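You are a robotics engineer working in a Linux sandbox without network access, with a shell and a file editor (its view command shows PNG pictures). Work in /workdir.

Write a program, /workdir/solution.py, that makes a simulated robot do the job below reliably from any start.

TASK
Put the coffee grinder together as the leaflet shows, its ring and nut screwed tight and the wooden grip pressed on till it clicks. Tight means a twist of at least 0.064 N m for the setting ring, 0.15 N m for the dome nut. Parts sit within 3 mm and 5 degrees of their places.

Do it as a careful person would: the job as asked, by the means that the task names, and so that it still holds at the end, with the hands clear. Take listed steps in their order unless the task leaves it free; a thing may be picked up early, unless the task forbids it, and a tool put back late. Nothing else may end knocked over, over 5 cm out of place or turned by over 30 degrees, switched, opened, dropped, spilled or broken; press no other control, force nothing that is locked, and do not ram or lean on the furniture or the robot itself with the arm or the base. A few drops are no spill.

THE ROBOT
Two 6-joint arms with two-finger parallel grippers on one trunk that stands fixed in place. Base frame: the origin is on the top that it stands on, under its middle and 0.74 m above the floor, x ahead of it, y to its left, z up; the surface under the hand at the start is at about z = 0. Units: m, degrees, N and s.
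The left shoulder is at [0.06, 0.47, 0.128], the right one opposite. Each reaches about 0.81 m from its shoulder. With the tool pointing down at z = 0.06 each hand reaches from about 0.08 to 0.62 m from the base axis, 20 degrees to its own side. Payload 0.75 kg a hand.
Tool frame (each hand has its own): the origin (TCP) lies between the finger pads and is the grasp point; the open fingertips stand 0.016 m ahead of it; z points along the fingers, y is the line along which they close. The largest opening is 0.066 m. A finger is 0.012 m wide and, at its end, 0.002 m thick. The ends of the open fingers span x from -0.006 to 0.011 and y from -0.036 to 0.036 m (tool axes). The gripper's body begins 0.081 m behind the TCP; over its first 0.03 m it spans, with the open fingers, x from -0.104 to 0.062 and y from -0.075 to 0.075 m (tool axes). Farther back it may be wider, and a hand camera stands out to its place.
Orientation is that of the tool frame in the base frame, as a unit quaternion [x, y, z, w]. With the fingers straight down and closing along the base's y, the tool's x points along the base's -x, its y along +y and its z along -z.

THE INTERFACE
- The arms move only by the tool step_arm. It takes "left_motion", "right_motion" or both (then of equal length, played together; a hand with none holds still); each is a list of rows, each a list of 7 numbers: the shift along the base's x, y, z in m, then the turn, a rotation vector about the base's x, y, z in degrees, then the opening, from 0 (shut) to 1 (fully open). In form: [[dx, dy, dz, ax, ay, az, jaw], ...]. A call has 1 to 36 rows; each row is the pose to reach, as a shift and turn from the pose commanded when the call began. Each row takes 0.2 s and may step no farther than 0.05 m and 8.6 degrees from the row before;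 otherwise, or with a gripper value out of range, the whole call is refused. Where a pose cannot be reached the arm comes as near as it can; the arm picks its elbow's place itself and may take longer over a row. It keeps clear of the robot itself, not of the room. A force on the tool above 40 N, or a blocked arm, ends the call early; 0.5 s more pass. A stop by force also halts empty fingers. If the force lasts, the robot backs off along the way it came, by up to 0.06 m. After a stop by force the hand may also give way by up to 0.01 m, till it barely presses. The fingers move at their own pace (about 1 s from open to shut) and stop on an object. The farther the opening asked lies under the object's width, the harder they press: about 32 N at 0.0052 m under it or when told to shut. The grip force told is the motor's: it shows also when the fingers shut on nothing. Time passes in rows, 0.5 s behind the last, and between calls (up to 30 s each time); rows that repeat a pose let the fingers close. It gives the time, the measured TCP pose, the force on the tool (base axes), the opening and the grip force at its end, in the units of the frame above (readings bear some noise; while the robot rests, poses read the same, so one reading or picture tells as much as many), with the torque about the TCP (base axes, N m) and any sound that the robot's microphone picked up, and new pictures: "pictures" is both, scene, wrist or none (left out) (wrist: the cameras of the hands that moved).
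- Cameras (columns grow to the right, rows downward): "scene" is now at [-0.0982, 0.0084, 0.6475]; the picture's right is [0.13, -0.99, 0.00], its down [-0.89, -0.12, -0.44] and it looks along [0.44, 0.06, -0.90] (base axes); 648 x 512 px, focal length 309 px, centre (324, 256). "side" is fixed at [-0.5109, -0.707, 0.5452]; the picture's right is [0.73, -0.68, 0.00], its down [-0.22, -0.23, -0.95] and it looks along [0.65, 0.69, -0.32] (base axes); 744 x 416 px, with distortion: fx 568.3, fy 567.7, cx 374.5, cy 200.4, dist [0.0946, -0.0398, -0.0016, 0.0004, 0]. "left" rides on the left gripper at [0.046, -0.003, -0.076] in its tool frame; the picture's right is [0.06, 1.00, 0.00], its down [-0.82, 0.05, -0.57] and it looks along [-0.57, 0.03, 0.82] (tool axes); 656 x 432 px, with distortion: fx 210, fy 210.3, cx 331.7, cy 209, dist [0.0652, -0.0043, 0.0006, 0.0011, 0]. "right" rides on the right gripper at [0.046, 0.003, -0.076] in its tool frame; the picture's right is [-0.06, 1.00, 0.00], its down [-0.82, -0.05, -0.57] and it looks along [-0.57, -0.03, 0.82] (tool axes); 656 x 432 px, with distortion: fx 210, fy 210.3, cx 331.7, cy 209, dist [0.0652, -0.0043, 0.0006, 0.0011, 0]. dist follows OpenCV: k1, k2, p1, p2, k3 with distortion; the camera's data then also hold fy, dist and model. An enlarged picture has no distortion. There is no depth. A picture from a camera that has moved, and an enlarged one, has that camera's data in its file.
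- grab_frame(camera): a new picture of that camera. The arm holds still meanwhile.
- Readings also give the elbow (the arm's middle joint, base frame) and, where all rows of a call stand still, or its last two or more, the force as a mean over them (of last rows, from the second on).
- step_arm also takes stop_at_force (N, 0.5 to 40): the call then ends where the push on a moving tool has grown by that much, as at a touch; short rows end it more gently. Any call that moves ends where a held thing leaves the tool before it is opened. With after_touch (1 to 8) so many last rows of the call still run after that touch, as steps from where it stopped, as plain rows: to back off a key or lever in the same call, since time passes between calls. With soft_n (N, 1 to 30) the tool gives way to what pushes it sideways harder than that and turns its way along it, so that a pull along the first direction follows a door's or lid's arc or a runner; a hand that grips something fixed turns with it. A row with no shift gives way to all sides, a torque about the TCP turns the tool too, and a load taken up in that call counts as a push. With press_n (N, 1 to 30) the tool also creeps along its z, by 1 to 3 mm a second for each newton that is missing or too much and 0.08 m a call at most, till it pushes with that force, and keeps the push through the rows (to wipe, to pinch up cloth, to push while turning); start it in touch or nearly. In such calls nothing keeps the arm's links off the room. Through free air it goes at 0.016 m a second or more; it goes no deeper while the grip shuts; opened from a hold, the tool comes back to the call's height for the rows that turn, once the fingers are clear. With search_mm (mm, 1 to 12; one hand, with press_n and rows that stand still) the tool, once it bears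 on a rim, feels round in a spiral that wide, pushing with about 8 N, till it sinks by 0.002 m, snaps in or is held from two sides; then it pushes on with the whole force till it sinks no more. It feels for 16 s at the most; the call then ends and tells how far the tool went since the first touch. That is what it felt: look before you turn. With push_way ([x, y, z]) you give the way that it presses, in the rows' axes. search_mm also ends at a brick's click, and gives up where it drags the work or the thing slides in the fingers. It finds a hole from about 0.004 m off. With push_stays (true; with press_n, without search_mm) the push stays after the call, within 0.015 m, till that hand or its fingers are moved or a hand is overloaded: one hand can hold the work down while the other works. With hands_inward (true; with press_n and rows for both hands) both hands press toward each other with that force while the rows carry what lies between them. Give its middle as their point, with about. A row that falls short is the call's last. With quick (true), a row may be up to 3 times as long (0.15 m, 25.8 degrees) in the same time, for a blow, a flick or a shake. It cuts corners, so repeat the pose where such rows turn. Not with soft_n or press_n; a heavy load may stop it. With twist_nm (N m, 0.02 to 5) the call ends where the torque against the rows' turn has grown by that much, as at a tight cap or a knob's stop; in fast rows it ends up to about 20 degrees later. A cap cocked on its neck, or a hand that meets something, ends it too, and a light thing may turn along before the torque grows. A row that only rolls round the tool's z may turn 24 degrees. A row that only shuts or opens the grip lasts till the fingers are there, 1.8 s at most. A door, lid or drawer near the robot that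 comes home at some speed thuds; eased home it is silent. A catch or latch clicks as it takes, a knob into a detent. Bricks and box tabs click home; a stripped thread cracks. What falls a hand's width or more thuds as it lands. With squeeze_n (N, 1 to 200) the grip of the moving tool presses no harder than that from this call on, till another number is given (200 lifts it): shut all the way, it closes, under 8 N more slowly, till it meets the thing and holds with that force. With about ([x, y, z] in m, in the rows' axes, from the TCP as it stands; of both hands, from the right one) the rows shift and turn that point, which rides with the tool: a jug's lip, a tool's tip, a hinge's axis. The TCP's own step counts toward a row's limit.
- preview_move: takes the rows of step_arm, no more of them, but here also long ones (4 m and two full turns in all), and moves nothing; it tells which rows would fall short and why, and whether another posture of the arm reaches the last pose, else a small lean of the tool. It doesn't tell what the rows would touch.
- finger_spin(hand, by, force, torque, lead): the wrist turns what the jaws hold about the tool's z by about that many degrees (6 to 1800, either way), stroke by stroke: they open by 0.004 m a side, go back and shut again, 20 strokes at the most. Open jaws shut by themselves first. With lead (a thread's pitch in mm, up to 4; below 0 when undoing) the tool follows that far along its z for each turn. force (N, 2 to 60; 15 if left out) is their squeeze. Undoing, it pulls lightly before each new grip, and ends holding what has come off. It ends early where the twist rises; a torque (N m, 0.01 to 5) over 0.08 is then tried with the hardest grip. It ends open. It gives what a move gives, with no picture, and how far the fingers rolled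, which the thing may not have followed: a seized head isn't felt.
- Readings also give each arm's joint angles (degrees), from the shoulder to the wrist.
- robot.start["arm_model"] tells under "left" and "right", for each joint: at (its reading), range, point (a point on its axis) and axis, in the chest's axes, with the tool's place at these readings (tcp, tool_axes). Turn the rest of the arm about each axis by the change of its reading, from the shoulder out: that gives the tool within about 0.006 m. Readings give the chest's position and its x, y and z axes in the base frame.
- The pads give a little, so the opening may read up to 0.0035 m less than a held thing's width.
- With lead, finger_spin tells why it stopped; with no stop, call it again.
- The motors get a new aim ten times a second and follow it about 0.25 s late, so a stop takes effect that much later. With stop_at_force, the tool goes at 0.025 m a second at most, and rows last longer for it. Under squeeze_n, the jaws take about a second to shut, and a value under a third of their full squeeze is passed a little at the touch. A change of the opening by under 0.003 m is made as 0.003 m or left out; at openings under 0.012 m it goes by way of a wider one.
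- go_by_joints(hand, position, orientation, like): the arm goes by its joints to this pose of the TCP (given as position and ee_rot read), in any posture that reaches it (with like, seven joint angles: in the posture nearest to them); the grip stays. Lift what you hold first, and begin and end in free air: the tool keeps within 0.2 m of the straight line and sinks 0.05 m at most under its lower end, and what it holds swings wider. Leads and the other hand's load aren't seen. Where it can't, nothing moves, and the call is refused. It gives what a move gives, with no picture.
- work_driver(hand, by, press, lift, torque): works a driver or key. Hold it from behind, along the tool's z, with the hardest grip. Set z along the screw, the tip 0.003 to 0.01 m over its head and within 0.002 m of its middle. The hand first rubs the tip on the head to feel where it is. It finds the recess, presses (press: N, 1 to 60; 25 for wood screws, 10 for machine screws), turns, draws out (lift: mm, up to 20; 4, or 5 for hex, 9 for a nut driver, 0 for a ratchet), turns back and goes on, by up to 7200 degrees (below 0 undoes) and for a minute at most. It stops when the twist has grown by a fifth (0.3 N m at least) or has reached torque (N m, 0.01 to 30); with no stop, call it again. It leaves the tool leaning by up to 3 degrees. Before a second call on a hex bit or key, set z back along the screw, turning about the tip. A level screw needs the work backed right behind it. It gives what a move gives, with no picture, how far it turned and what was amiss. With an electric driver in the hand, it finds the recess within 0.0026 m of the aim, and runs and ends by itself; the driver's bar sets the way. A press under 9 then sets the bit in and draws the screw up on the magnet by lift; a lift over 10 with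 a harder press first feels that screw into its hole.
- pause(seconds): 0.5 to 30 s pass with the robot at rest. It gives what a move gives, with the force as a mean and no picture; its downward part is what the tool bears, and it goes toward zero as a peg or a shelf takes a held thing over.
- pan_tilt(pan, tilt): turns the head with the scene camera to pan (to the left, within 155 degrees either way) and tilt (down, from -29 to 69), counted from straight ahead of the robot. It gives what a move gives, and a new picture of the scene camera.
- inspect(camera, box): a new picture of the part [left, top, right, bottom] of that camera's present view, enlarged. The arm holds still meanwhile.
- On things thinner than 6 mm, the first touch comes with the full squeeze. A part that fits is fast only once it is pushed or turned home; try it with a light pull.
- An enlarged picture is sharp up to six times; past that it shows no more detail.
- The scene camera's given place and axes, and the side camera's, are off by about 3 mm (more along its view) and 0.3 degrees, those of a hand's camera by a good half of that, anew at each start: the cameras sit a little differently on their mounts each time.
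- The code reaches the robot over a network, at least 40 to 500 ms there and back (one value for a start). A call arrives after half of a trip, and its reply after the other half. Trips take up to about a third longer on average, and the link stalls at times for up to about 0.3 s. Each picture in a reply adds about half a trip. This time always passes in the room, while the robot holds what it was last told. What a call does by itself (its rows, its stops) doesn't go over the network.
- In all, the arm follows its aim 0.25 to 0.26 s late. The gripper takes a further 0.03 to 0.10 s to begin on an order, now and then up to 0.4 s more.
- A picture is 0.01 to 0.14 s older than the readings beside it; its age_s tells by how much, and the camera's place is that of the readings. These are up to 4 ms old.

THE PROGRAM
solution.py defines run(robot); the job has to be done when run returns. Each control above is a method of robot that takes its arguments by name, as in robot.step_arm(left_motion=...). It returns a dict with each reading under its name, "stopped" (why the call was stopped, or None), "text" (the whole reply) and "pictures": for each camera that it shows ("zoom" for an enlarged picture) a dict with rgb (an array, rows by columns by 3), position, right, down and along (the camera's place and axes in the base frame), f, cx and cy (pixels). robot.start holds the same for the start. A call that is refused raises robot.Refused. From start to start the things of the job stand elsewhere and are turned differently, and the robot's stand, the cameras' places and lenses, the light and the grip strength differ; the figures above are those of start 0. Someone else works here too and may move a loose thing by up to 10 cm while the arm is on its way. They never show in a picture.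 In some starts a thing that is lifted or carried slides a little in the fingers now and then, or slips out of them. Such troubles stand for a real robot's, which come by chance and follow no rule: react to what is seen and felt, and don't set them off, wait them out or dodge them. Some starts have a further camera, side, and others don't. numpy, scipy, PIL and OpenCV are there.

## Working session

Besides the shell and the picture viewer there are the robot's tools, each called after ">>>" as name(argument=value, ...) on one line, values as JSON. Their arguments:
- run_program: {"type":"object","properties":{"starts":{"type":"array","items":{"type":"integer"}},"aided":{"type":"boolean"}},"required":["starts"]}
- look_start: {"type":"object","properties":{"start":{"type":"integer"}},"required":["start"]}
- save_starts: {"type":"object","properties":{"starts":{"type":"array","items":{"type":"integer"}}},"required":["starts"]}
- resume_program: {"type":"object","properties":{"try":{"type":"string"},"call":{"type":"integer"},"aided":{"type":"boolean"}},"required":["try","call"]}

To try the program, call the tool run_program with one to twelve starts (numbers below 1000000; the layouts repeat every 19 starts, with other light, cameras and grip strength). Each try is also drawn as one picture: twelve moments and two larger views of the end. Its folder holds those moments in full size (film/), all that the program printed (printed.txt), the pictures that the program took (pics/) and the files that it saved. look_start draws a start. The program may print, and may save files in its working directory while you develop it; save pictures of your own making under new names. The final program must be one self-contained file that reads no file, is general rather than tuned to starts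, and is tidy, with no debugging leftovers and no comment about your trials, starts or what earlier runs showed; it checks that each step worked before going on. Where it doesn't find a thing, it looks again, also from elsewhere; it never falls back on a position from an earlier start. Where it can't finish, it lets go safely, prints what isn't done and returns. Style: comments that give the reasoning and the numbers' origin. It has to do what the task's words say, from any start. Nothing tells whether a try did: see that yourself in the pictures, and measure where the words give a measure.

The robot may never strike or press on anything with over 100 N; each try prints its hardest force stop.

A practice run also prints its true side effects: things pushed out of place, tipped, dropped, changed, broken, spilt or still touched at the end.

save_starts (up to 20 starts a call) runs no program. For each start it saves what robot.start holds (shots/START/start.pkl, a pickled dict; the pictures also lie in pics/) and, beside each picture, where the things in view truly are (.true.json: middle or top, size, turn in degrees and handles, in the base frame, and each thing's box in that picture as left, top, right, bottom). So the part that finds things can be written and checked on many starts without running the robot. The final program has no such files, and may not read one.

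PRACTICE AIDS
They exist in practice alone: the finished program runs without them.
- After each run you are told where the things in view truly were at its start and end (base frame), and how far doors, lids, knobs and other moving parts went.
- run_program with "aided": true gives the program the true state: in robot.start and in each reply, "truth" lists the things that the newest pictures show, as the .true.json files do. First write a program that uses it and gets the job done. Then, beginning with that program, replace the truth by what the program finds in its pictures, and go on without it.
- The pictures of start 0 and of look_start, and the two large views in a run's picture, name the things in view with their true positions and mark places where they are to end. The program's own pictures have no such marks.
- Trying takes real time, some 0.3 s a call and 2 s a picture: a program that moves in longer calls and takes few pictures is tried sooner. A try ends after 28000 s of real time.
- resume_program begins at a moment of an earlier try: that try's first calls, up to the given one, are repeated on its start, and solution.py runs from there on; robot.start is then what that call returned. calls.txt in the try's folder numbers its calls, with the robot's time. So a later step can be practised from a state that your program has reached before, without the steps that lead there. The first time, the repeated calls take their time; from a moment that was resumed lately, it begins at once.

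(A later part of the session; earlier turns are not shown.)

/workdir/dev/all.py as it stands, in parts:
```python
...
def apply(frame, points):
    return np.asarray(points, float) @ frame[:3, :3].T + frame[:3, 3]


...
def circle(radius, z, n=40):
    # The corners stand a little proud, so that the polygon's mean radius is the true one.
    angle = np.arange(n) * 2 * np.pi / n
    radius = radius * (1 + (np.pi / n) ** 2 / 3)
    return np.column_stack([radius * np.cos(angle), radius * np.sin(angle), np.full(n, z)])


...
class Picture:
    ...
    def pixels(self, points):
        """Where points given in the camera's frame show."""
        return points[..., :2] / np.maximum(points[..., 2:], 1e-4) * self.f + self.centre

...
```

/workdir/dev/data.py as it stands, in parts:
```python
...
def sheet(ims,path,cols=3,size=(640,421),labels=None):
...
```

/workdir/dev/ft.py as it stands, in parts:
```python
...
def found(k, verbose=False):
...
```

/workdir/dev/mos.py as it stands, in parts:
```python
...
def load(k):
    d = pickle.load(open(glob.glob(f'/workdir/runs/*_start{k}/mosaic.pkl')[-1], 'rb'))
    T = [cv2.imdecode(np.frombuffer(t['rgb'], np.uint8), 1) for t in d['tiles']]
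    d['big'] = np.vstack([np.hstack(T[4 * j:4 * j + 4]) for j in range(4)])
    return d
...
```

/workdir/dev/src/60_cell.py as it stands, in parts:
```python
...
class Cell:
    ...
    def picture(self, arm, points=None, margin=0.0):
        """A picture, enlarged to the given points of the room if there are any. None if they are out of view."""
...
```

```bash
cd /workdir/dev; cat src/80_steps.py src/90_run.py
```

```text
# ---------------------------------------------------------------------------------------------
# The steps of the leaflet
# ---------------------------------------------------------------------------------------------

TAIL = 0.085  # from the crank's hub to its pin
# Where a part's aim lies at each try (mm, and degrees for a keyed part). The first two trust the pictures.
DITHER = [(0, 0, 0), (0, 0, 1), (1.2, 0, -1), (-0.6, 1, 2), (-0.6, -1, -2), (0, 0, 0)]


def see_body(cell, arm):
    if not cell.look(arm, BODY) and not cell.look(None, BODY):
        cell.lose(BODY)
        raise Trouble('the body is not where it was')


def put_drawer_in(cell):
    make_room(cell)
    arm, _ = fetch(cell, DRAWER, drawer_run(cell))

    def aim(out, up=0.0, aside=0.0):
        return drawer_at(cell, out, up + 0.5 * MM) @ pose((aside, 0, 0)) @ inv(cell.belief.values[DRAWER])

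    def standing_out():
        return -(inv(drawer_at(cell, 0)) @ cell.frame_of(DRAWER) @ (*DRAWER.hold, 1) - (*DRAWER.hold, 1))[1]

    # The drawer's back is over the body's base plate from 98 mm out, and meets the opening at 86 mm.
    arm.travel(aim(0.105, 0.03))
    see_load(cell, arm)
    see_body(cell, arm)
    arm.line(aim(0.092, 0.008), speed=0.05)
    for aside, _, _ in DITHER:
        see_load(cell, arm)
        arm.line(aim(0.091, aside=aside * MM), speed=0.03, free=False)
        arm.settle(aim(0.091, aside=aside * MM), 0.6 * MM, apply(cell.belief.values[DRAWER], (0, 0.056, 0)), 0.8 * MM)
        for out in (0.085, 0.079, 0.07, 0.058, 0.047):
            arm.line(aim(out, aside=aside * MM), speed=0.03, free=False)
            if standing_out() > out + 3.5 * MM:
                break
        if standing_out() < 0.06:
            break
        arm.line(aim(0.093, 0.003), speed=0.03, free=False)
        cell.belief.loosen(BODY, spread([1.5, 1.5, 0], [0, 0, 1.5]))
        see_body(cell, arm)
    else:
        raise Trouble('the drawer does not go into its opening')
    grasp, out = inv(cell.belief.values[DRAWER]), standing_out()
    cell.hand_over(DRAWER, BODY, spread([0.7, 2, 2], [3, 0.5, 1]))
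    arm.grip(WIDEST)
    arm.line(shifted(arm.tool(), UP * 0.035 - cell.frame_of(BODY)[:3, 1] * 0.03), speed=0.06)
    shut_drawer(cell, arm, grasp, out)


def shut_drawer(cell, arm, grasp, out):
    """Pushes on the knob with the fingertips nearly shut."""
    pusher = shifted(grasp, (0, -0.0565 - 0.006, 0.02) - apply(grasp, GRIP_POINT))
    arm.grip(0.005)
    arm.line(drawer_at(cell, out + 0.01, 0.03) @ pusher)
    arm.line(drawer_at(cell, out + 0.01) @ pusher, speed=0.06)
    for out in (0.025, 0.01, *np.arange(0.002, -0.012, -0.003)):
        arm.line(drawer_at(cell, out) @ pusher, speed=0.04, free=False)
        if out < 0 and arm.miss(drawer_at(cell, out) @ pusher) @ cell.frame_of(BODY)[:3, 1] < -3.5 * MM:
            break
    arm.line(drawer_at(cell, 0.012) @ pusher)
    arm.opening = WIDEST
    arm.line(drawer_at(cell, 0.04, 0.035) @ pusher)
    cell.belief.loosen(BODY, spread([1, 3, 0], [0, 0, 1.5], cell.frame_of(BODY)))
    cell.belief.put(DRAWER, inv(cell.frame_of(BODY)) @ drawer_at(cell, 0), spread([0.6, 1, 0.3], 0.4))
    see_body(cell, arm)
    cell.look(arm, DRAWER)


def seat_of(cell, part, yaw, up=0.0):
    """A part's pose on its way down to its seat. Up high it is centred on the shaft's tip, since the
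    shaft may lean till the hopper holds it; lower down on the body's axis."""
    if part is GRIP:
        return pose(apply(cell.frame_of(CRANK), (TAIL, 0, 0.008)) + UP * up, rz(yaw))
    body = cell.frame_of(BODY)
    place = apply(body, (0, 0, part.seat + up))
    if SHAFT in cell.mounted():
        tip = apply(cell.frame_of(SHAFT), (0, 0, SHAFT.height))
        place[:2] += (tip - place)[:2] * np.clip((part.seat + up - HOPPER.seat) / 0.06, 0, 1)
    return pose(place, rz(yaw_of(cell.frame_of(SHAFT) if part is CRANK else body) + yaw))


def put_on(cell, part, marks, yaws=None, free=0.0, floor=-4 * MM, within=3 * MM):
    """Takes a part and lowers it onto its seat. The marks are the parts by which it is aimed; it
    comes down by the height called free below the grinder's top before it can meet anything.
    Gives the arm, which still holds it."""
    clear = grinder_top(cell) - seat_of(cell, part, 0)[2, 3]
    goals = {yaw: [seat_of(cell, part, yaw, up) for up in (0, clear + 0.018)] for yaw in (part.yaws if yaws is None else yaws)}
    arm, yaw = fetch(cell, part, goals)
    dither = np.zeros(3)

    def aim(up):
        turn = dither[2] * {CRANK: rad(9), BURR: rad(1.5), HOPPER: rad(1)}.get(part, 0)
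        return shifted(seat_of(cell, part, yaw + turn, up), dither * [MM, MM, 0]) @ inv(cell.belief.values[part])

    # It first stops short of the axis, where the camera sees past the part.
    hover = shifted(aim(clear + 0.016), -0.02 * aim(0)[:3, 0] * [1, 1, 0])
    arm.travel(hover if arm.reaches(hover) else aim(clear + 0.016))
    up = clear - free + 0.004
    for attempt, dither in enumerate(np.array(DITHER)):
        if not see_load(cell, arm):
            raise Trouble(f'the {part} has turned in the fingers')
        see_body(cell, arm)
        for mark in marks:
            cell.look(arm, mark)
        if not attempt and free:
            arm.line(aim(clear + 0.008))
        arm.line(aim(up), speed=0.05, free=not attempt)
        arm.settle(aim(up), 0.7 * MM, cell.belief.values[part][:3, 3], tries=4)
        lower(cell, arm, aim, floor)
        see_load(cell, arm)
        up = (cell.frame_of(part) - seat_of(cell, part, yaw))[2, 3]
        if up < within:
            return arm
        up += 0.006
        arm.line(aim(up), speed=0.03, free=False)
        cell.belief.loosen(BODY, spread([0.5, 0.5, 0], [0, 0, 0.5]))
        if SHAFT in cell.mounted():
            cell.belief.loosen(SHAFT, spread(0, [0.3, 0.3, 10] if HOPPER in cell.mounted() else [1.5, 1.5, 10]))
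    arm.line(aim(clear + 0.012), speed=0.05, free=False)
    raise Trouble(f'the {part} does not go down onto its seat')


def leave_on(cell, arm, shift=0.6, lean=0.6):
    """Lets a part go on its seat, which centres it to within so many mm and degrees, and sees that it stays."""
    part = arm.load
    let_go(cell, arm, BODY, max(grinder_top(cell), cell.frame_of(part)[2, 3] + part.height) + 0.012)
    cell.belief.put(part, pose(UP * part.seat, rz(yaw_of(cell.belief.values[part]))), spread([shift, shift, 0.7], [lean, lean, 3]))
    if not cell.look(arm, part, least=0.35) and not cell.look(None, part, least=0.35):
        cell.doubted(part)


def put_burr_in(cell):
    leave_on(cell, put_on(cell, BURR, [], free=0.009))


def put_shaft_in(cell):
    leave_on(cell, put_on(cell, SHAFT, [BURR], free=0.019), lean=1.5)


def put_spring_on(cell):
    leave_on(cell, put_on(cell, SPRING, [SHAFT]), shift=1, lean=1.5)


def put_hopper_on(cell):
    leave_on(cell, put_on(cell, HOPPER, [SHAFT], free=0.03), shift=0.4, lean=0.3)
    cell.belief.put(SHAFT, pose(UP * SHAFT.seat, rz(yaw_of(cell.belief.values[SHAFT]))), spread(0.4, [0.25, 0.25, 15]))


def put_ring_on(cell):
    leave_on(cell, put_on(cell, RING, [SHAFT]))


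def put_washer_on(cell):
    leave_on(cell, put_on(cell, WASHER, [SHAFT]))


def put_spacer_on(cell):
    leave_on(cell, put_on(cell, SPACER, [SHAFT]))


def put_crank_on(cell):
    """Of the square's four ways it takes one in which the other hand can hold the crank for the nut."""
    cell.belief.loosen(SHAFT, spread(0, [0, 0, 30]))
    arm = nearest_arm(cell)
    make_way(cell, arm)
    arm.travel(on_axis(arm, apply(cell.frame_of(SHAFT), (0, 0, SHAFT.height + 0.012)), 0) @ pose((-0.025, 0, 0)), WIDEST)
    cell.look(arm, SHAFT)
    yaws = [yaw for yaw in SHAFT.yaws if best_hold(cell, seat_of(cell, CRANK, yaw))]
    arm = put_on(cell, CRANK, [SHAFT], yaws or SHAFT.yaws, floor=-1 * MM)
    let_go(cell, arm, BODY, grinder_top(cell) + 0.02)
    see_crank(cell, arm)


def see_crank(cell, arm):
    """A loose crank may swing round with the shaft, and droop by 13 degrees at its tail."""
    yaw = yaw_of(cell.belief.values[CRANK])
    scores = []
    for droop in rad([0, 6, 12]):
        cell.belief.put(CRANK, pose(UP * CRANK.seat, rz(yaw) @ ry(droop)), spread([0.7, 0.7, 1], [2, 2.5, 8], rz(yaw)))
        if cell.look(arm, CRANK, least=0.5):
            return
    cell.doubted(CRANK)


def put_nut_on(cell):
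    leave_on(cell, put_on(cell, NUT, [SHAFT]), lean=1.5)


# Screwing

STROKE = rad(140)  # the last joint rolls this far to either side


def nearest_arm(cell):
    return min(cell.arms, key=lambda arm: norm(arm.shoulder - cell.frame_of(BODY)[:3, 3]))


def on_axis(arm, point, roll):
    """The tool pointing down with its tips at a point and its last joint at the given angle. The axis
    of that joint passes a millimetre beside the point, so that the part lies well on the pads."""
    frame = pose(point + UP * GRIP_POINT[2], ry(np.pi))
    return frame @ pose(axes=rz(roll - arm.side * arm.joints_for(frame)[5])) @ pose((-MM, 0, 0))


def wind(arm, tight):
    """One clockwise stroke. Tells whether the twist has come to the tight one."""
    while arm.roll() < STROKE - rad(8):
        if arm.turn(STROKE - arm.roll(), twist_nm=0.08):
            break
        # That stop also comes by chance, so the twist is felt in small steps.
        twists = []
        while arm.roll() < STROKE + rad(15) and (len(twists) < 4 or max(twists[-3:]) > 0.08):
            arm.turn(rad(3))
            twists.append(arm.twist())
            if len(twists) > 1 and min(twists[-2:]) > tight:
                return True
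    return False


def screw_down(cell, arm, part, home, tight, squeeze):
    """Turns a part down its thread, stroke by stroke, till it is tight at the height called home."""
    def aim(up, roll=-STROKE):
        return on_axis(arm, apply(cell.frame_of(part), part.hold + UP * up), roll)

    arm.travel(aim(grinder_top(cell) + 0.012 - cell.frame_of(part)[2, 3]), part.width + LOOSE)
    cell.look(arm, part)
    for _ in range(14):
        arm.line(aim(0), speed=0.05)
        arm.settle(aim(0), MM, (0, 0, GRIP_POINT[2]), MM, tries=4)
        arm.grip(0, squeeze)
        arm.send([shifted(arm.command, -UP * 3 * MM)])  # the thread draws the part down by a millimetre a stroke
        is_tight = wind(arm, tight)
        arm.grip(part.width + LOOSE)
        arm.resume()
        arm.follow(arm.between([arm.joints(), arm.joints_for(aim(MM, arm.roll() if is_tight else -STROKE))]))
        cell.belief.loosen(part, spread([0.2, 0.2, 1], [0.5, 0.5, 0]))
        cell.look(arm, part, least=0.35)
        if is_tight and cell.belief.values[part][2, 3] < home + 2 * MM:
            cell.belief.put(part, pose(UP * home), spread([0.5, 0.5, 0.4], 0.4))
            return
        if is_tight:
            arm.follow(arm.between([arm.joints(), arm.joints_for(aim(MM))]))
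    raise Trouble(f'the {part} does not come tight')


def rise(cell, arm):
    arm.line(shifted(arm.tool(), UP * (grinder_top(cell) + 0.015 - apply(arm.tool(), GRIP_POINT)[2])), speed=0.07)


def tighten_ring(cell):
    arm = nearest_arm(cell)
    make_way(cell, arm)
    screw_down(cell, arm, RING, 0.1392, tight=0.14, squeeze=18)
    rise(cell, arm)


def best_hold(cell, crank):
    """How one hand can hold the crank's tail from the side while the other turns the nut over it.
    Gives both arms and the holding tool's pose on the crank, or None."""
    options = []
    for turner, holder in itertools.permutations(cell.arms):
        rolls = [on_axis(turner, apply(cell.frame_of(BODY), UP * NUT.seat), roll) for roll in np.linspace(-STROKE, STROKE, 9)]
        cost = burden(cell, turner, [rolls[4], shifted(rolls[4], UP * 0.03)], NUT.width + LOOSE, PARTS)
        swept = np.concatenate([turner.balls(turner.joints_for(each), NUT.width + LOOSE)[-40:] for each in rolls])
        for lean, skew in itertools.product(rad([-70, 70, -60, -80]), rad([0, 15, -15, 30, -30])):
            hold = backed(hand_at(np.array([TAIL, 0, 0.004]), np.pi * (lean > 0) + skew, lean), -0.004)
            frames = [crank @ hold, shifted(crank @ hold, -UP * 0.02), backed(crank @ hold, 0.04)]
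            total = cost + burden(cell, holder, frames, 0.04, (CRANK,)) + abs(skew)
            if total < np.inf:
                balls = holder.balls(holder.joints_for(frames[0]), 0.022)
                apart = np.min(norm(balls[:, None, :3] - swept[:, :3], axis=2) - balls[:, 3:] - swept[:, 3])
                options += [(total + max(0.03 - apart, 0) * 100, turner, holder, hold)] * bool(apart > 0.008)
    return min(options, key=lambda option: option[0])[1:] if options else None


def level_crank(cell):
    return pose(apply(cell.frame_of(BODY), UP * CRANK.seat), rz(yaw_of(cell.frame_of(CRANK))))


def tighten_nut(cell):
    """The shaft turns freely, so the other hand holds the crank, level, against the twist."""
    way = best_hold(cell, level_crank(cell))
    if not way:
        raise Trouble('no hand can hold the crank')
    turner, holder, hold = way

    def at_tail():
        return shifted(level_crank(cell) @ hold, apply(cell.frame_of(CRANK), (TAIL, 0, 0.004)) - apply(level_crank(cell), (TAIL, 0, 0.004)))

    make_way(cell, holder)
    holder.travel(backed(at_tail(), 0.04), 0.04)
    see_crank(cell, holder)
    holder.line(at_tail(), speed=0.05)
    holder.settle(at_tail(), 2 * MM)
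    holder.grip(0, 15)
    if not 0.016 < holder.width() < 0.025:
        raise Trouble('the fingers missed the crank')
    goal = level_crank(cell) @ hold
    holder.line(goal, speed=0.04, free=False)
    holder.line(shifted(goal, -UP * holder.miss(goal)[2]), speed=0.04, free=False)
    cell.belief.put(CRANK, inv(cell.frame_of(BODY)) @ level_crank(cell), spread(0.7, [1, 2, 2]))
    screw_down(cell, turner, NUT, 0.1773, tight=0.23, squeeze=200)
    rise(cell, turner)
    holder.grip(0.04)
    holder.line(backed(holder.tool(), 0.04), speed=0.06)
    holder.park()


STEPS = [('drawer in', put_drawer_in), ('ring burr in', put_burr_in), ('shaft in', put_shaft_in), ('spring on', put_spring_on),
         ('hopper on', put_hopper_on), ('setting ring on', put_ring_on), ('setting ring tight', tighten_ring), ('washer on', put_washer_on),
         ('spacer on', put_spacer_on), ('crank on', put_crank_on), ('dome nut on', put_nut_on), ('dome nut tight', tighten_nut)]
# ---------------------------------------------------------------------------------------------
# The whole job
# ---------------------------------------------------------------------------------------------

def calibrate(cell, arm):
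    """Looks at the nearest big thing from three sides, which tells the errors of the wrist's joints."""
    thing = min((BODY, BOARD), key=lambda part: norm(cell.frame_of(part)[:3, 3] - arm.shoulder) - 0.2 * (part is BODY))
    place = cell.frame_of(thing)[:3, 3]
    heading = bearing(place - arm.shoulder)
    for facing, lean in rad([(0, 25), (90, 0), (-90, 0)]):
        frames = [hand_at(place - rz(heading) @ (back, 0, 0) + UP * 0.17, heading + facing, lean) for back in np.arange(0, 0.2, 0.02)]
        frames = [frame for frame in frames if burden(cell, arm, [frame, shifted(frame, -UP * 0.02)], WIDEST) < 1]
        if frames:
            arm.travel(frames[0], WIDEST)
            if not cell.look(arm, thing, least=0.65):
                cell.lose(thing)
                raise Trouble(f'the {thing} is not where it was')


def prepare(cell):
    for arm in cell.arms:
        make_way(cell, arm)
        calibrate(cell, arm)


def free_hands(cell):
    """After trouble: puts down what the hands hold, and takes them out of the way."""
    for arm in cell.arms:
        arm.resume()
        if arm.load and arm.load is not BODY:
            part = arm.load
            frames = (pose(spot, rz(yaw)) for spot in free_spots(cell, part) for yaw in np.arange(0, 6, 0.5))
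            back = inv(cell.belief.values[part])
            set_down(cell, arm, next(frame for frame in frames if burden(
                cell, arm, [shifted(frame, UP * up) @ back for up in (0.003, 0.03)], part.width + LOOSE) < 1))
        elif arm.width() < WIDEST - 0.004:
            if arm.load:
                cell.hand_over(BODY, None, spread(3, 3))
            arm.grip(arm.width() + LOOSE)
            arm.line(backed(arm.tool(), 0.03), speed=0.06)
    make_way(cell)


def attempt(cell, step):
    """Does a step, sorting things out and beginning it anew after trouble."""
    troubled = False
    for tries_left in range(5, -1, -1):
        try:
            if troubled:
                free_hands(cell)
                find_lost(cell)
            return step(cell)
        except Trouble as trouble:
            print(f'Trouble: {trouble}.')
            troubled = True
            if not tries_left:
                raise


def run(robot):
    cell, left_to_do = Cell(robot), list(STEPS)
    try:
        for arm in cell.arms:
            cell.learn_mount(arm)
        attempt(cell, survey)
        attempt(cell, prepare)
        while left_to_do:
            attempt(cell, left_to_do[0][1])
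            del left_to_do[0]
        make_way(cell)
        print('The grinder is put together.')
    except (Trouble, robot.Refused):
        with contextlib.suppress(Trouble, robot.Refused):
            free_hands(cell)
        print('Not done:', ', '.join(name for name, _ in left_to_do))
```

```bash
cd /workdir/dev; cat hooks.py y1.py build.py ft.py mos.py dry.py
```

```text
# ---- development hooks ----
import pickle, time, os, base64, zlib, traceback
np.set_printoptions(precision=2, suppress=True, linewidth=200)
DEV = dict(n=0, log=[], truth={}, calls=0, cell=None, t0=time.time())
def log(*a):
    c = DEV['cell']
    DEV['log'].append(f"[{DEV['calls']}|{c.readings['t'] if c else 0:.0f}] " + ' '.join(str(x) for x in a))
    with open('log.txt', 'a') as f: f.write(DEV['log'][-1] + '\n')
_call = Cell.call
def call(self, name, **k):
    DEV['cell'] = self
    r = _call(self, name, **k); DEV['calls'] += 1
    for t in r.get('truth') or []: DEV['truth'][t['name']] = dict(t, at=DEV['calls'])
    extra = [l for l in r['text'].split('\n') if not l.startswith(('t:', 'left_', 'right_', 'chest', 'head pan', 'left joints allow', 'right joints allow', 'truth')) and 'times; it has' not in l and 'stops so far' not in l and l.strip()]
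    if name in ('grab_frame', 'pan_tilt'): extra = []
    if extra or r.get('stopped'): log('  >>', name, r.get('stopped'), ' | '.join(l for l in extra if l != r.get('stopped'))[:400])
    return r
Cell.call = call
def overlay(self, tag=''):
    arm, pic, part, frame, expected, others, score, surprise, aside = self.last_fit
    im = pic.rgb.copy()
    for fr, col in ((expected, (255, 255, 0)), (frame, (255, 0, 255))):
        o = Outline(pic, part.shape, fr, others, step=5 if col[1] else 3, most=3000)
        if len(o.points):
            for u, v in np.round(o.project(fr)[1]).astype(int): im[v, u] = col
    DEV['n'] += 1; name = f"f{DEV['calls']:04d}_{DEV['n'] % 10}_{arm.name[0] if arm else 's'}_{part.name.split()[-1]}.jpg"
    cv2.imwrite(name, im[..., ::-1], [1, 92])
    with open('fits.pkl', 'ab') as f: pickle.dump(dict(name=name, part=part.name, jpg=cv2.imencode('.jpg', pic.rgb, [1, 96])[1].tobytes(), f=pic.f, centre=pic.centre, frame=frame, score=score, held=bool(arm) and self.carriers.get(part) is arm, width=arm.width() if arm else 0,
        others=[(next((p.name for p in PARTS + [BOARD] if p.shape is sh), 'fingers'), fr) for sh, fr in others]), f)
    g = gap(expected, frame)
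    log(f"  fit {arm.name if arm else 'scene'} {part.name} {score:.2f} chi {surprise:.0f} sd {aside * 1000:.1f} d {(g[:3] * 1000).round(1)} {deg(g[3:]).round(1)} {name}")
_fit = Cell.fit
def fit(self, *a, **k):
    s = _fit(self, *a, **k); overlay(self); return s
Cell.fit = fit
_lm = Cell.learn_mount
def learn_mount(self, arm): _lm(self, arm); overlay(self)
Cell.learn_mount = learn_mount
def true_frame(part):
    t = DEV['truth'][part.name]; T = pose(t['centre'], rz(rad(t['yaw'])))
    T[:3, 3] -= T[:3, :3] @ (part.shape.middle * [1, 1, 0]); T[2, 3] = t['foot_top_z'][0]
    return T
def tell(cell, *parts):
    for p in parts:
        f = cell.frame_of(p); t = DEV['truth'].get(p.name)
        s = f"{p.name}: believed {(f[:3, 3] * 1000).round(1)} yaw {deg(yaw_of(f)):.1f} lean {deg(lean_of(f)):.1f}"
        if t: s += f" | true({t['at']}) {(true_frame(p)[:3, 3] * 1000).round(1)} yaw {t['yaw']} tilt {t['tilt']} top {t['foot_top_z'][1]}"
        log(s)
def snap(cell, name, arm=None, part=None, margin=0.01):
    pic = cell.picture(arm) if part is None else cell.picture(arm, apply(cell.frame_of(part), part.hull), margin)
    if pic is not None: cv2.imwrite(f"s{DEV['calls']:04d}_{name}.jpg", pic.rgb[..., ::-1], [1, 92])
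THINGS = lambda: {p.name: p for p in PARTS + [BOARD]}
class Pk(pickle.Pickler):
    def persistent_id(self, o):
        if isinstance(o, Part) and o.name in THINGS(): return o.name
        if o is DEV['cell'].robot: return 'robot'
        if isinstance(o, type) and o.__name__ in globals() and globals()[o.__name__] is o and o.__module__ == Cell.__module__: return 'class ' + o.__name__
def checkpoint(cell, name, extra=None):
    keep = cell.readings; cell.readings = {k: v for k, v in keep.items() if k not in ('pictures', 'arm_model')}; cell.last_fit = None
    with open(f'ck_{name}.pkl', 'wb') as f: Pk(f).dump((cell, DEV['calls'], DEV['truth'], extra))
    cell.readings = keep; log('checkpoint', name, 'real', round(time.time() - DEV['t0']))
def restore(robot, blob):
    import io
    class Un(pickle.Unpickler):
        def persistent_load(self, i): return robot if i == 'robot' else globals()[i[6:]] if i.startswith('class ') else THINGS()[i]
    cell, DEV['calls'], DEV['truth'], extra = Un(io.BytesIO(zlib.decompress(base64.b64decode(blob)))).load()
    DEV['cell'] = cell
    return cell, extra
def true_note(cell, p):
    t = DEV['truth'][p.name]
    if t['tilt'] > 25: log('FALLEN', t); raise RuntimeError('fallen part')
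    cell.note(p, true_frame(p), spread([0.5, 0.5, 0.3], [0.1, 0.1, 0.5]) if t['tilt'] < 1 else spread([1, 1, 3], [5, 5, 1]))
def aided_survey(cell):
    make_way(cell)
    cell.head = Picture(cell.call('pan_tilt', pan=14, tilt=58)['pictures']['scene']).pose
    for p in PARTS + [BOARD]:
        if p.name in DEV['truth']: true_note(cell, p)
    if BOARD not in cell.carriers: cell.note(BOARD, cell.frame_of(SHAFT) @ pose((-0.025, -0.08, -0.008)), spread([1, 1, 0.3], [0.1, 0.1, 1]))
    cl = []
    for n, t in DEV['truth'].items():
        if n not in THINGS() and 'size' in t:
            h = np.abs(rz(rad(t['yaw']))) @ t['size'] / 2 + 0.01; cl.append(np.r_[t['centre'], h, 0])
    cell.clutter = np.array(cl).reshape(-1, 7)
    cell.look(None, BODY)
def aided_find(cell):
    cell.call('grab_frame', camera='scene')
    for p in PARTS + [BOARD]:
        if p not in cell.carriers or cell.carriers[p] is None and norm(true_frame(p)[:2, 3] - cell.frame_of(p)[:2, 3]) > 0.01: log('found', p, DEV['truth'][p.name]); true_note(cell, p)
def doubted(self, part): log('DOUBTED', part)
Cell.doubted = doubted
def traced(name, after=None, before=None):
    f = globals()[name]
    def g(*a, **k):
        log('--', name, *[x for x in a if isinstance(x, (Part, Arm))])
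        if before: before(*a, **k)
        try: r = f(*a, **k)
        except Trouble as t:
            if not hasattr(t, 'told'): t.told = 1; log('TROUBLE', t)
            raise
        if after: after(r, *a, **k)
        return r
    globals()[name] = g
def brief(f): return f"{(f[:3, 3] * 1000).round(0)} yaw {deg(yaw_of(f)):.0f}"
def tool_text(f): return f"lean {deg(np.arctan2(-f[2, 0], -f[2, 2])):.0f} facing {deg(bearing(f[:3, 1])) - 90:.0f}"
traced('close_on', before=lambda cell, arm, part, grasp: log('   grasp', tool_text(cell.frame_of(part) @ grasp)), after=lambda r, cell, arm, part, grasp: tell(cell, part))
traced('move_aside'); traced('set_down'); traced('free_hands'); traced('shut_drawer'); traced('screw_down')
traced('drag_body', after=lambda r, cell, *a: tell(cell, BODY))
traced('plan_work_place', after=lambda r, cell: log('   plan', brief(cell.frame_of(BODY)), '->', brief(r[0]), r[1], r[2]))
traced('lower', after=lambda r, cell, arm, *a, **k: log('   lowered to', round(r * 1000, 1)))
traced('put_on', after=lambda r, cell, part, *a, **k: tell(cell, part))
traced('see_crank', after=lambda r, cell, arm: tell(cell, CRANK))
traced('wind', after=lambda r, arm, tight: log('   tight' if r else '   not tight', round(deg(arm.roll()))))
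_turn = Arm.turn
def turn(self, angle, **k):
    r = _turn(self, angle, **k); log(f"  turn {deg(angle):.0f} -> {deg(self.roll()):.1f} lag {deg(self.side * (self.solve(self.command)[5] - self.joints()[5])):.2f} T {self.twist():.2f} F {self.cell.readings[self.name + '_contact_force']} at {(apply(self.tool(), (0, 0, 0.0145)) * 1000).round(1)} w {self.width() * 1000:.1f} {self.cell.readings[self.name + '_grip_force']}")
    return r
Arm.turn = turn
def dev_main(robot, last=None):
    if BLOB: cell, done = restore(robot, BLOB)
    else:
        cell, done = Cell(robot), 0; DEV['cell'] = cell
        for t in robot.start.get('truth') or []: DEV['truth'][t['name']] = dict(t, at=0)
        for arm in cell.arms: cell.learn_mount(arm)
    for k, (name, step) in enumerate([('survey', survey), ('prepare', prepare)] + STEPS):
        if k < done: continue
        log('=====', name); attempt(cell, step)
        if k == 1: calib(cell)
        if k > 1: tell(cell, *cell.mounted()[-1:])
        checkpoint(cell, '%02d' % (k + 1), k + 1)
        if name == last: break
    return cell
def calib(cell):
    for a in cell.arms:
        v = cell.belief.values; sd = np.sqrt(np.diag(cell.belief.expect(lambda x: a.tool(None, x))[1]))
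        log(a.name, 'dq', deg(v[a.name + ' joints']), 'base', v[a.name + ' base'][:3, 3] * 1000, 'cam', gap(a.mount, v[a.name + ' camera'])[:3] * 1000, 'sd', sd[:3] * 1000, deg(sd[3:]), 'trim', deg(a.trim).ravel())
_follow = Arm.follow
def follow(self, path, *a, **k):
    r = _follow(self, path, *a, **k); g = gap(self.links(path[-1])[1], self.reading())
    log(f"  move {self.name[0]} n={len(path)} at {(apply(self.tool(), GRIP_POINT) * 1000).round(1)} miss {(g[:3] * 1000).round(1)} {deg(g[3:]).round(1)} F {self.cell.readings[self.name + '_contact_force']} w {self.width() * 1000:.1f}")
    return r
Arm.follow = follow
def guarded(main):
    def run(robot):
        try: main(robot)
        except Exception as e: log(traceback.format_exc()[-1200:]); print('FAILED', repr(e)[:150])
        print('calls', DEV['calls'], 'real', round(time.time() - DEV['t0']))
    return run
survey, find_lost = aided_survey, aided_find
run = guarded(dev_main)
import sys,glob,base64,zlib
# build.py [experiment.py] [checkpoint.pkl]   |  build.py final
src='\n\n'.join(open(f).read().strip('\n')+'\n' for f in sorted(glob.glob('/workdir/dev/src/*.py')))
if sys.argv[1]!='final':
    src+='\n\n'+open('/workdir/dev/hooks.py').read()
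    if len(sys.argv)>2: src+='\nBLOB = %r\n'%base64.b64encode(zlib.compress(open(sys.argv[2],'rb').read()))
    else: src+='\nBLOB = None\n'
    src+='\n'+open(sys.argv[1]).read()
compile(src,'solution.py','exec'); open('/workdir/solution.py','w').write(src); print(src.count('\n'),'lines')
# offline finder test on the mosaics
import dry, mos, sys
from dry import *
REAL = {}
exec(compile(open('all.py').read(), 'all.py', 'exec'), REAL)
class Fake:
    class Refused(Exception): pass
    def __init__(s, k): s.d = mos.load(k); s.start = {**s.d['start'], **s.d['readings']}; s.n = 0
    def pan_tilt(s, **k): return {'pictures': {'scene': s.d['base']}}
    grab_frame = pan_tilt
    def inspect(s, camera, box):
        s.n += 1; b = s.d['base']; l, t, r, u = box; z = 648 / (r - l); crop = s.d['big'][4 * t:4 * u, 4 * l:4 * r]
        h = int(round((u - t) * z)); rgb = cv2.resize(crop, (648, h), interpolation=cv2.INTER_AREA if z < 4 else cv2.INTER_CUBIC); zy = h / (u - t)
        return {'pictures': {'zoom': {**b, 'rgb': rgb, 'f': b['f'] * z, 'fy': b['f'] * zy, 'cx': (b['cx'] - l) * z, 'cy': (b['cy'] - t) * zy}}}
def found(k, verbose=False):
    G = REAL; robot = Fake(k); cell = G['Cell'](robot); G['make_way'] = lambda *a: None; G['vantage_points'] = lambda c: []
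    notes = {}; _g = G.setdefault('_guesses', G['guesses'])
    def guesses(view, part):
        cell.view = view
        for g in _g(view, part): notes.setdefault(part.name, []).append(round(g[0], 2)); yield g
    G['guesses'] = guesses; t0 = time.time()
    try: G['survey'](cell)
    except G['Trouble'] as t: print(t)
    s = []
    for p in G['LOOKS']:
        t = robot.d['truth'].get(p.name); e = ''
        if t and p in cell.things():
            f = cell.frame_of(p); F = true_frame(p, t); F[2, 3] = t['foot_top_z'][0]; d = (f - F)[:3, 3] * 1000; dy = deg(wrap(yaw_of(f) - yaw_of(F), 2 * np.pi / p.repeats)) if p.repeats else 0
            if norm(d) > 9 or abs(dy) > 4: e = f'!!{d.round(0)}{dy:.0f}'
        s.append(f"{p.name.split()[-1][:4]}{'/'.join(f'{x * 100:.0f}' for x in notes.get(p.name, []))}{e}")
    if verbose: print(k, ' '.join(s), f'| {robot.n} pics {time.time() - t0:.0f}s {len(cell.clutter)} blocks', flush=True)
    return cell
if __name__ == '__main__':
    ims = []
    for k in map(int, sys.argv[1:]) if sys.argv[1:] else mos.KS:
        cell = found(k, True); im = np.zeros((330, 660, 3), np.uint8)
        P = lambda x, y: (int(330 - y * 400), int(300 - x * 400))
        for b in cell.clutter: cv2.rectangle(im, P(b[0] - b[3], b[1] - b[4]), P(b[0] + b[3], b[1] + b[4]), (int(b[5] * 1700), 40, 40), -1)
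        for p in cell.things(): cv2.polylines(im, [cv2.convexHull(np.array([P(*q[:2]) for q in apply(cell.frame_of(p), p.hull)]))], True, (0, 255, 0))
        ims.append(im)
    from data import sheet
    sheet(ims, '/workdir/pics/a.png', 3, (500, 250))
import pickle, numpy as np, cv2, glob
KS = [38, 40, 43, 45, 47, 48, 50, 53, 54, 56]
def load(k):
    d = pickle.load(open(glob.glob(f'/workdir/runs/*_start{k}/mosaic.pkl')[-1], 'rb'))
    T = [cv2.imdecode(np.frombuffer(t['rgb'], np.uint8), 1) for t in d['tiles']]
    d['big'] = np.vstack([np.hstack(T[4 * j:4 * j + 4]) for j in range(4)])
    return d
if __name__ == '__main__':
    from data import sheet
    d = load(38); print(d['big'].shape, [(t['f'], t['cx'], t['cy']) for t in d['tiles'][:2]], d['base']['f'], d['base']['cx'], d['base']['cy'])
    sheet([load(k)['big'] for k in (38, 43, 48, 50, 54, 56)], '/workdir/pics/a.png', 3, (648, 512), (38, 43, 48, 50, 54, 56))
# kinematic dry run of the plan on the true layouts:  dry.py k...
import sys, glob, pickle, time
src = '\n\n'.join(open(f).read() for f in sorted(glob.glob('/workdir/dev/src/*.py')))
exec(compile(src, 'all.py', 'exec')); open('all.py', 'w').write(src)
from lay import T
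np.set_printoptions(precision=1, suppress=True, linewidth=200)
class Robot:
    class Refused(Exception): pass
LOG = []
def log(*a): LOG.append(' '.join(str(x) for x in a))
def setq(arm, q):
    f = arm.links(q)[1]; r = arm.cell.readings
    r[arm.name + '_position'] = f[:3, 3]; r[arm.name + '_ee_rot'] = Rotation.from_matrix(f[:3, :3]).as_quat(); arm.command = f
W = {}
def follow(self, path, free=True, **k):
    q = path[-1]; cell = self.cell
    if self.load and self.load not in (BODY, DRAWER):
        f = self.tool(q) @ cell.belief.values[self.load]
        floor = self.load.seat if norm((f - cell.frame_of(BODY))[:2, 3]) < (0.01 if self.load is not GRIP else 0.09) else 0
        if f[2, 3] < floor: q = self.joints_for(shifted(self.tool(q), UP * (floor - f[2, 3])))
    if free and len(path) > 3 and sys._getframe(1).f_code.co_name == 'travel':
        r = self.room(path).min()
        if r < 0.004: log(f'[tight {r * 1000:.0f} {sys._getframe(2).f_code.co_name}]')
    setq(self, q); W['rows'] = W.get('rows', 0) + len(path) + 5
    if self.opening > 0: cell.readings[self.name + '_grip_width'] = self.opening
    return True
def grip(self, opening, squeeze=200):
    self.opening = opening = min(opening, WIDEST); f = sys._getframe(1).f_locals
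    self.cell.readings[self.name + '_grip_width'] = opening or (f['part'].width if 'part' in f else 0.021)
Arm.follow, Arm.grip, Arm.resume = follow, grip, lambda self: None
Arm.send = lambda self, frames, **k: setq(self, self.solve(frames[-1])) or True
Cell.look = lambda *a, **k: True
def wind(arm, tight):
    cell = arm.cell; p = NUT if NUT in cell.mounted() else RING; cell.belief.values[p][2, 3] -= 0.002
    return True
def traced(name, text):
    f = globals()[name]
    def g(*a, **k):
        t = time.time(); r = f(*a, **k); log(text(r, *a, **k)) ; return r
    globals()[name] = g
def brief(f): return f"({f[0, 3]:.2f},{f[1, 3]:.2f},{deg(yaw_of(f)):.0f})"
_c = close_on
def close_on(cell, arm, part, grasp):
    log(f"{part.name.split()[-1]}:{arm.name[0]}{deg(np.arctan2(-grasp[2, 0], -grasp[2, 2])):.0f}".replace('-0', '0')); _c(cell, arm, part, grasp)
traced('set_down', lambda r, cell, arm, f: 'ASIDE' + brief(f))
traced('drag_body', lambda r, cell, arm, g, f: 'DRAG' + brief(f))
traced('best_hold', lambda r, cell, f: '-' if not r else f'h{r[1].name[0]}{deg(np.arctan2(-r[2][2, 0], -r[2][2, 2])):.0f}')
def true_frame(part, t):
    F = pose(t['centre'], rz(rad(t['yaw']))); F[:3, 3] -= F[:3, :3] @ (part.shape.middle * [1, 1, 0]); F[2, 3] = t['foot_top_z'][0] if not (part is CRANK and t['tilt']) else 0.008
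    return F
def make(k):
    robot = Robot(); robot.start = pickle.load(open(f'/workdir/shots/{k}/start.pkl', 'rb')); cell = Cell(robot)
    names = {p.name: p for p in PARTS + [BOARD]}; d = {**T[k], **EXTRA.get(k, {})}
    for n, t in d.items():
        if n in names: cell.note(names[n], true_frame(names[n], t), spread(0.1, 0.1))
    if BOARD not in cell.carriers: cell.note(BOARD, cell.frame_of(SHAFT) @ pose((-0.025, -0.08, -0.008)), spread(0.1, 0.1))
    cell.clutter = np.array([np.r_[t['centre'], np.abs(rz(rad(t['yaw']))) @ t['size'] / 2 + 0.01, 0] for n, t in d.items() if n not in names and 'size' in t]).reshape(-1, 7)
    return cell
EXTRA = {}
if __name__ == '__main__':
  for k in map(int, sys.argv[1:]):
    LOG.clear(); W.clear(); t0 = time.time(); cell = make(k); log(brief(cell.frame_of(BODY)))
    try:
        make_way(cell); prepare(cell)
        for name, step in STEPS: step(cell)
    except Trouble as t: log('TROUBLE', t)
    print(k, ' '.join(LOG), f"| {W['rows'] * 0.2:.0f}s cpu {time.time() - t0:.0f}", flush=True)
```

```bash
cd /workdir/dev; cat ed.py data.py sh.py lg.sh; python3 - <<'E'
import mos, numpy as np
for k in (38,40,43,53):
    d=mos.load(k); print(k, {n.split()[-1]:(round(t['centre'][0],3),round(t['centre'][1],3)) for n,t in d['truth'].items() if 'centre' in t})
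E
cat > v1.py <<'E'
from ft import *
from data import sheet
ims=[]
for k in (38,40,43,53):
    cell=found(k,True); v=cell.view
    im=v.picture.rgb.copy(); im[v.robot]=im[v.robot]//2+np.array([100,0,0],np.uint8)
    d=cell.robot.d
    for n,t in d['truth'].items():
        if 'centre' in t:
            u=v.picture.pixels(apply(v.back,t['centre'])).round().astype(int); cv2.circle(im,tuple(int(x) for x in u),2,(255,255,0),-1)
    ims.append(im)
sheet(ims,'/workdir/pics/a.png',2,(648,512))
E
python3 v1.py
```

```text
def sub(f, a, b, n=1):
    p = '/workdir/dev/' + ('src/' + f if f[0].isdigit() else f); s = open(p).read(); assert s.count(a) >= 1, (f, a); open(p, 'w').write(s.replace(a, b) if n == 0 else s.replace(a, b, n))
def cut(f, start, end, new):
    """replaces from start up to (not including) end"""
    p = '/workdir/dev/' + ('src/' + f if f[0].isdigit() else f); s = open(p).read(); i = s.index(start); j = s.index(end, i + 1) if end else len(s); open(p, 'w').write(s[:i] + new + s[j:])
import pickle,glob,numpy as np
from PIL import Image, ImageDraw
def shots(run):
    L=pickle.load(open(f'/workdir/runs/{run}/log.pkl','rb'))
    out=[]; truth={}
    for e in L:
        for t in e['reply'].get('truth',[]) or []: truth[t['name']]=t
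    for i,e in enumerate(L):
        for c,p in (e['reply'].get('pictures') or {}).items():
            out.append(dict(run=run,i=i,tag=e['tag'],cam=e['args'].get('camera',c),kind=c,pic=p,state=e['state'],truth=truth))
    return out
def sheet(ims,path,cols=3,size=(640,421),labels=None):
    rows=(len(ims)+cols-1)//cols
    W=Image.new('RGB',(size[0]*cols,size[1]*rows))
    for i,im in enumerate(ims):
        im=Image.fromarray(im) if isinstance(im,np.ndarray) else im
        k=min(size[0]/im.size[0],size[1]/im.size[1])
        im=im.resize((int(im.size[0]*k),int(im.size[1]*k)),Image.LANCZOS)
        if labels: ImageDraw.Draw(im).text((4,4),str(labels[i]),fill=(255,0,0))
        W.paste(im,((i%cols)*size[0],(i//cols)*size[1]))
    W.save(path)
import sys,glob
from PIL import Image
from data import sheet
# sh.py run pattern...  -> pics/a.png
run=glob.glob('/workdir/runs/'+sys.argv[1]+'*')[0]; F=[]
for p in sys.argv[2:]: F+=sorted(glob.glob(run+'/'+p+'*.jpg'),key=lambda f:f.split('/')[-1][1:])
cols=3 if len(F)<=6 else 4; size=(600,410) if cols==3 else (460,310)
sheet([Image.open(f) for f in F],'/workdir/pics/a.png',min(cols,len(F)),size,[f.split('/')[-1] for f in F])
#!/bin/bash
# lg.sh run_start from [to]  : log without the moves
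sed -n "/$2/,/${3:-NEVERMATCH}/p" /workdir/runs/$1/log.txt | grep -v ' move [lr] ' | sed 's/ f0[0-9_a-z]*\.jpg//; s/  */ /g' | cut -c1-${W:-170}
38 {'body': (0.351, 0.108), 'drawer': (0.215, 0.287), 'burr': (0.082, 0.331), 'shaft': (0.332, -0.161), 'spring': (0.458, -0.105), 'hopper': (0.408, 0.33), 'washer': (0.287, -0.093), 'spacer': (0.526, 0.054), 'crank': (0.15, -0.034), 'ring': (0.411, 0.229), 'nut': (0.22, 0.182), 'grip': (0.179, 0.1), 'board': (0.26, -0.118), 'leaflet': (0.593, 0.327), 'pane': (0.25, -0.493)}
40 {'body': (0.285, 0.039), 'drawer': (0.173, 0.339), 'burr': (0.135, 0.228), 'shaft': (0.34, -0.168), 'spring': (0.117, -0.134), 'hopper': (0.317, 0.341), 'washer': (0.283, -0.111), 'spacer': (0.402, 0.051), 'crank': (0.464, -0.191), 'ring': (0.055, -0.103), 'nut': (0.352, -0.26), 'grip': (0.134, -0.015), 'pane': (0.2, -0.543), 'leaflet': (0.559, -0.49)}
43 {'body': (0.315, 0.027), 'drawer': (0.255, 0.175), 'burr': (0.202, 0.527), 'shaft': (0.359, -0.153), 'spring': (0.175, -0.125), 'hopper': (0.326, 0.373), 'washer': (0.293, -0.105), 'spacer': (0.127, -0.091), 'crank': (0.452, -0.084), 'ring': (0.481, 0.003), 'nut': (0.148, 0.205), 'grip': (0.063, 0.095), 'board': (0.277, -0.137), 'leaflet': (0.528, 0.249), 'pane': (0.2, -0.493)}
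53 {'body': (0.195, 0.21), 'drawer': (0.342, 0.472), 'burr': (0.196, 0.342), 'shaft': (0.294, -0.197), 'spring': (0.157, 0.073), 'hopper': (0.336, 0.251), 'washer': (0.257, -0.125), 'spacer': (0.42, 0.081), 'crank': (0.132, -0.065), 'ring': (0.233, 0.096), 'nut': (0.222, -0.007), 'grip': (0.339, 0.023), 'board': (0.228, -0.146), 'pane': (0.2, -0.443), 'leaflet': (0.536, 0.345), 'rack': (0.285, -0.4)}
the ring burr cannot be found
38 body87!![-3.  6. -0.]-180 boar24/18/80 hopp78 draw26/78 shaf74 wash67 cran87 burr21/13/12/28/12 grip85 nut83 ring83 spac86 spri82 | 32 pics 8s 215 blocks
the setting ring and the spring cannot be found
40 body89!![ 1. -1. -0.]180 boar80 hopp84 draw22/80 shaf71 wash68 cran84 burr15/78 grip22/28/86!![ 199. -153.    2.]0 nut81 ring22/24/30/27/24 spac26/53/84!![-195.  266.   -0.]0 spri37/22/30/36/32 | 38 pics 7s 156 blocks
the spacer and the spring cannot be found
43 body20/86 boar22/78 hopp79 draw22/23/79 shaf67 wash63 cran87 burr19/73!![-5. -4.  0.]17 grip85 nut50/73 ring82 spac34/45/40/25/23 spri34/44/34/34/22 | 38 pics 9s 219 blocks
the crank cannot be found
53 body89 boar78 hopp86 draw15/15/24/79 shaf74 wash67 cran26/53/41/25/33 burr85 grip76!![ -59. -218.    5.]0 nut88 ring86 spac87 spri95 | 33 pics 8s 213 blocks
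```

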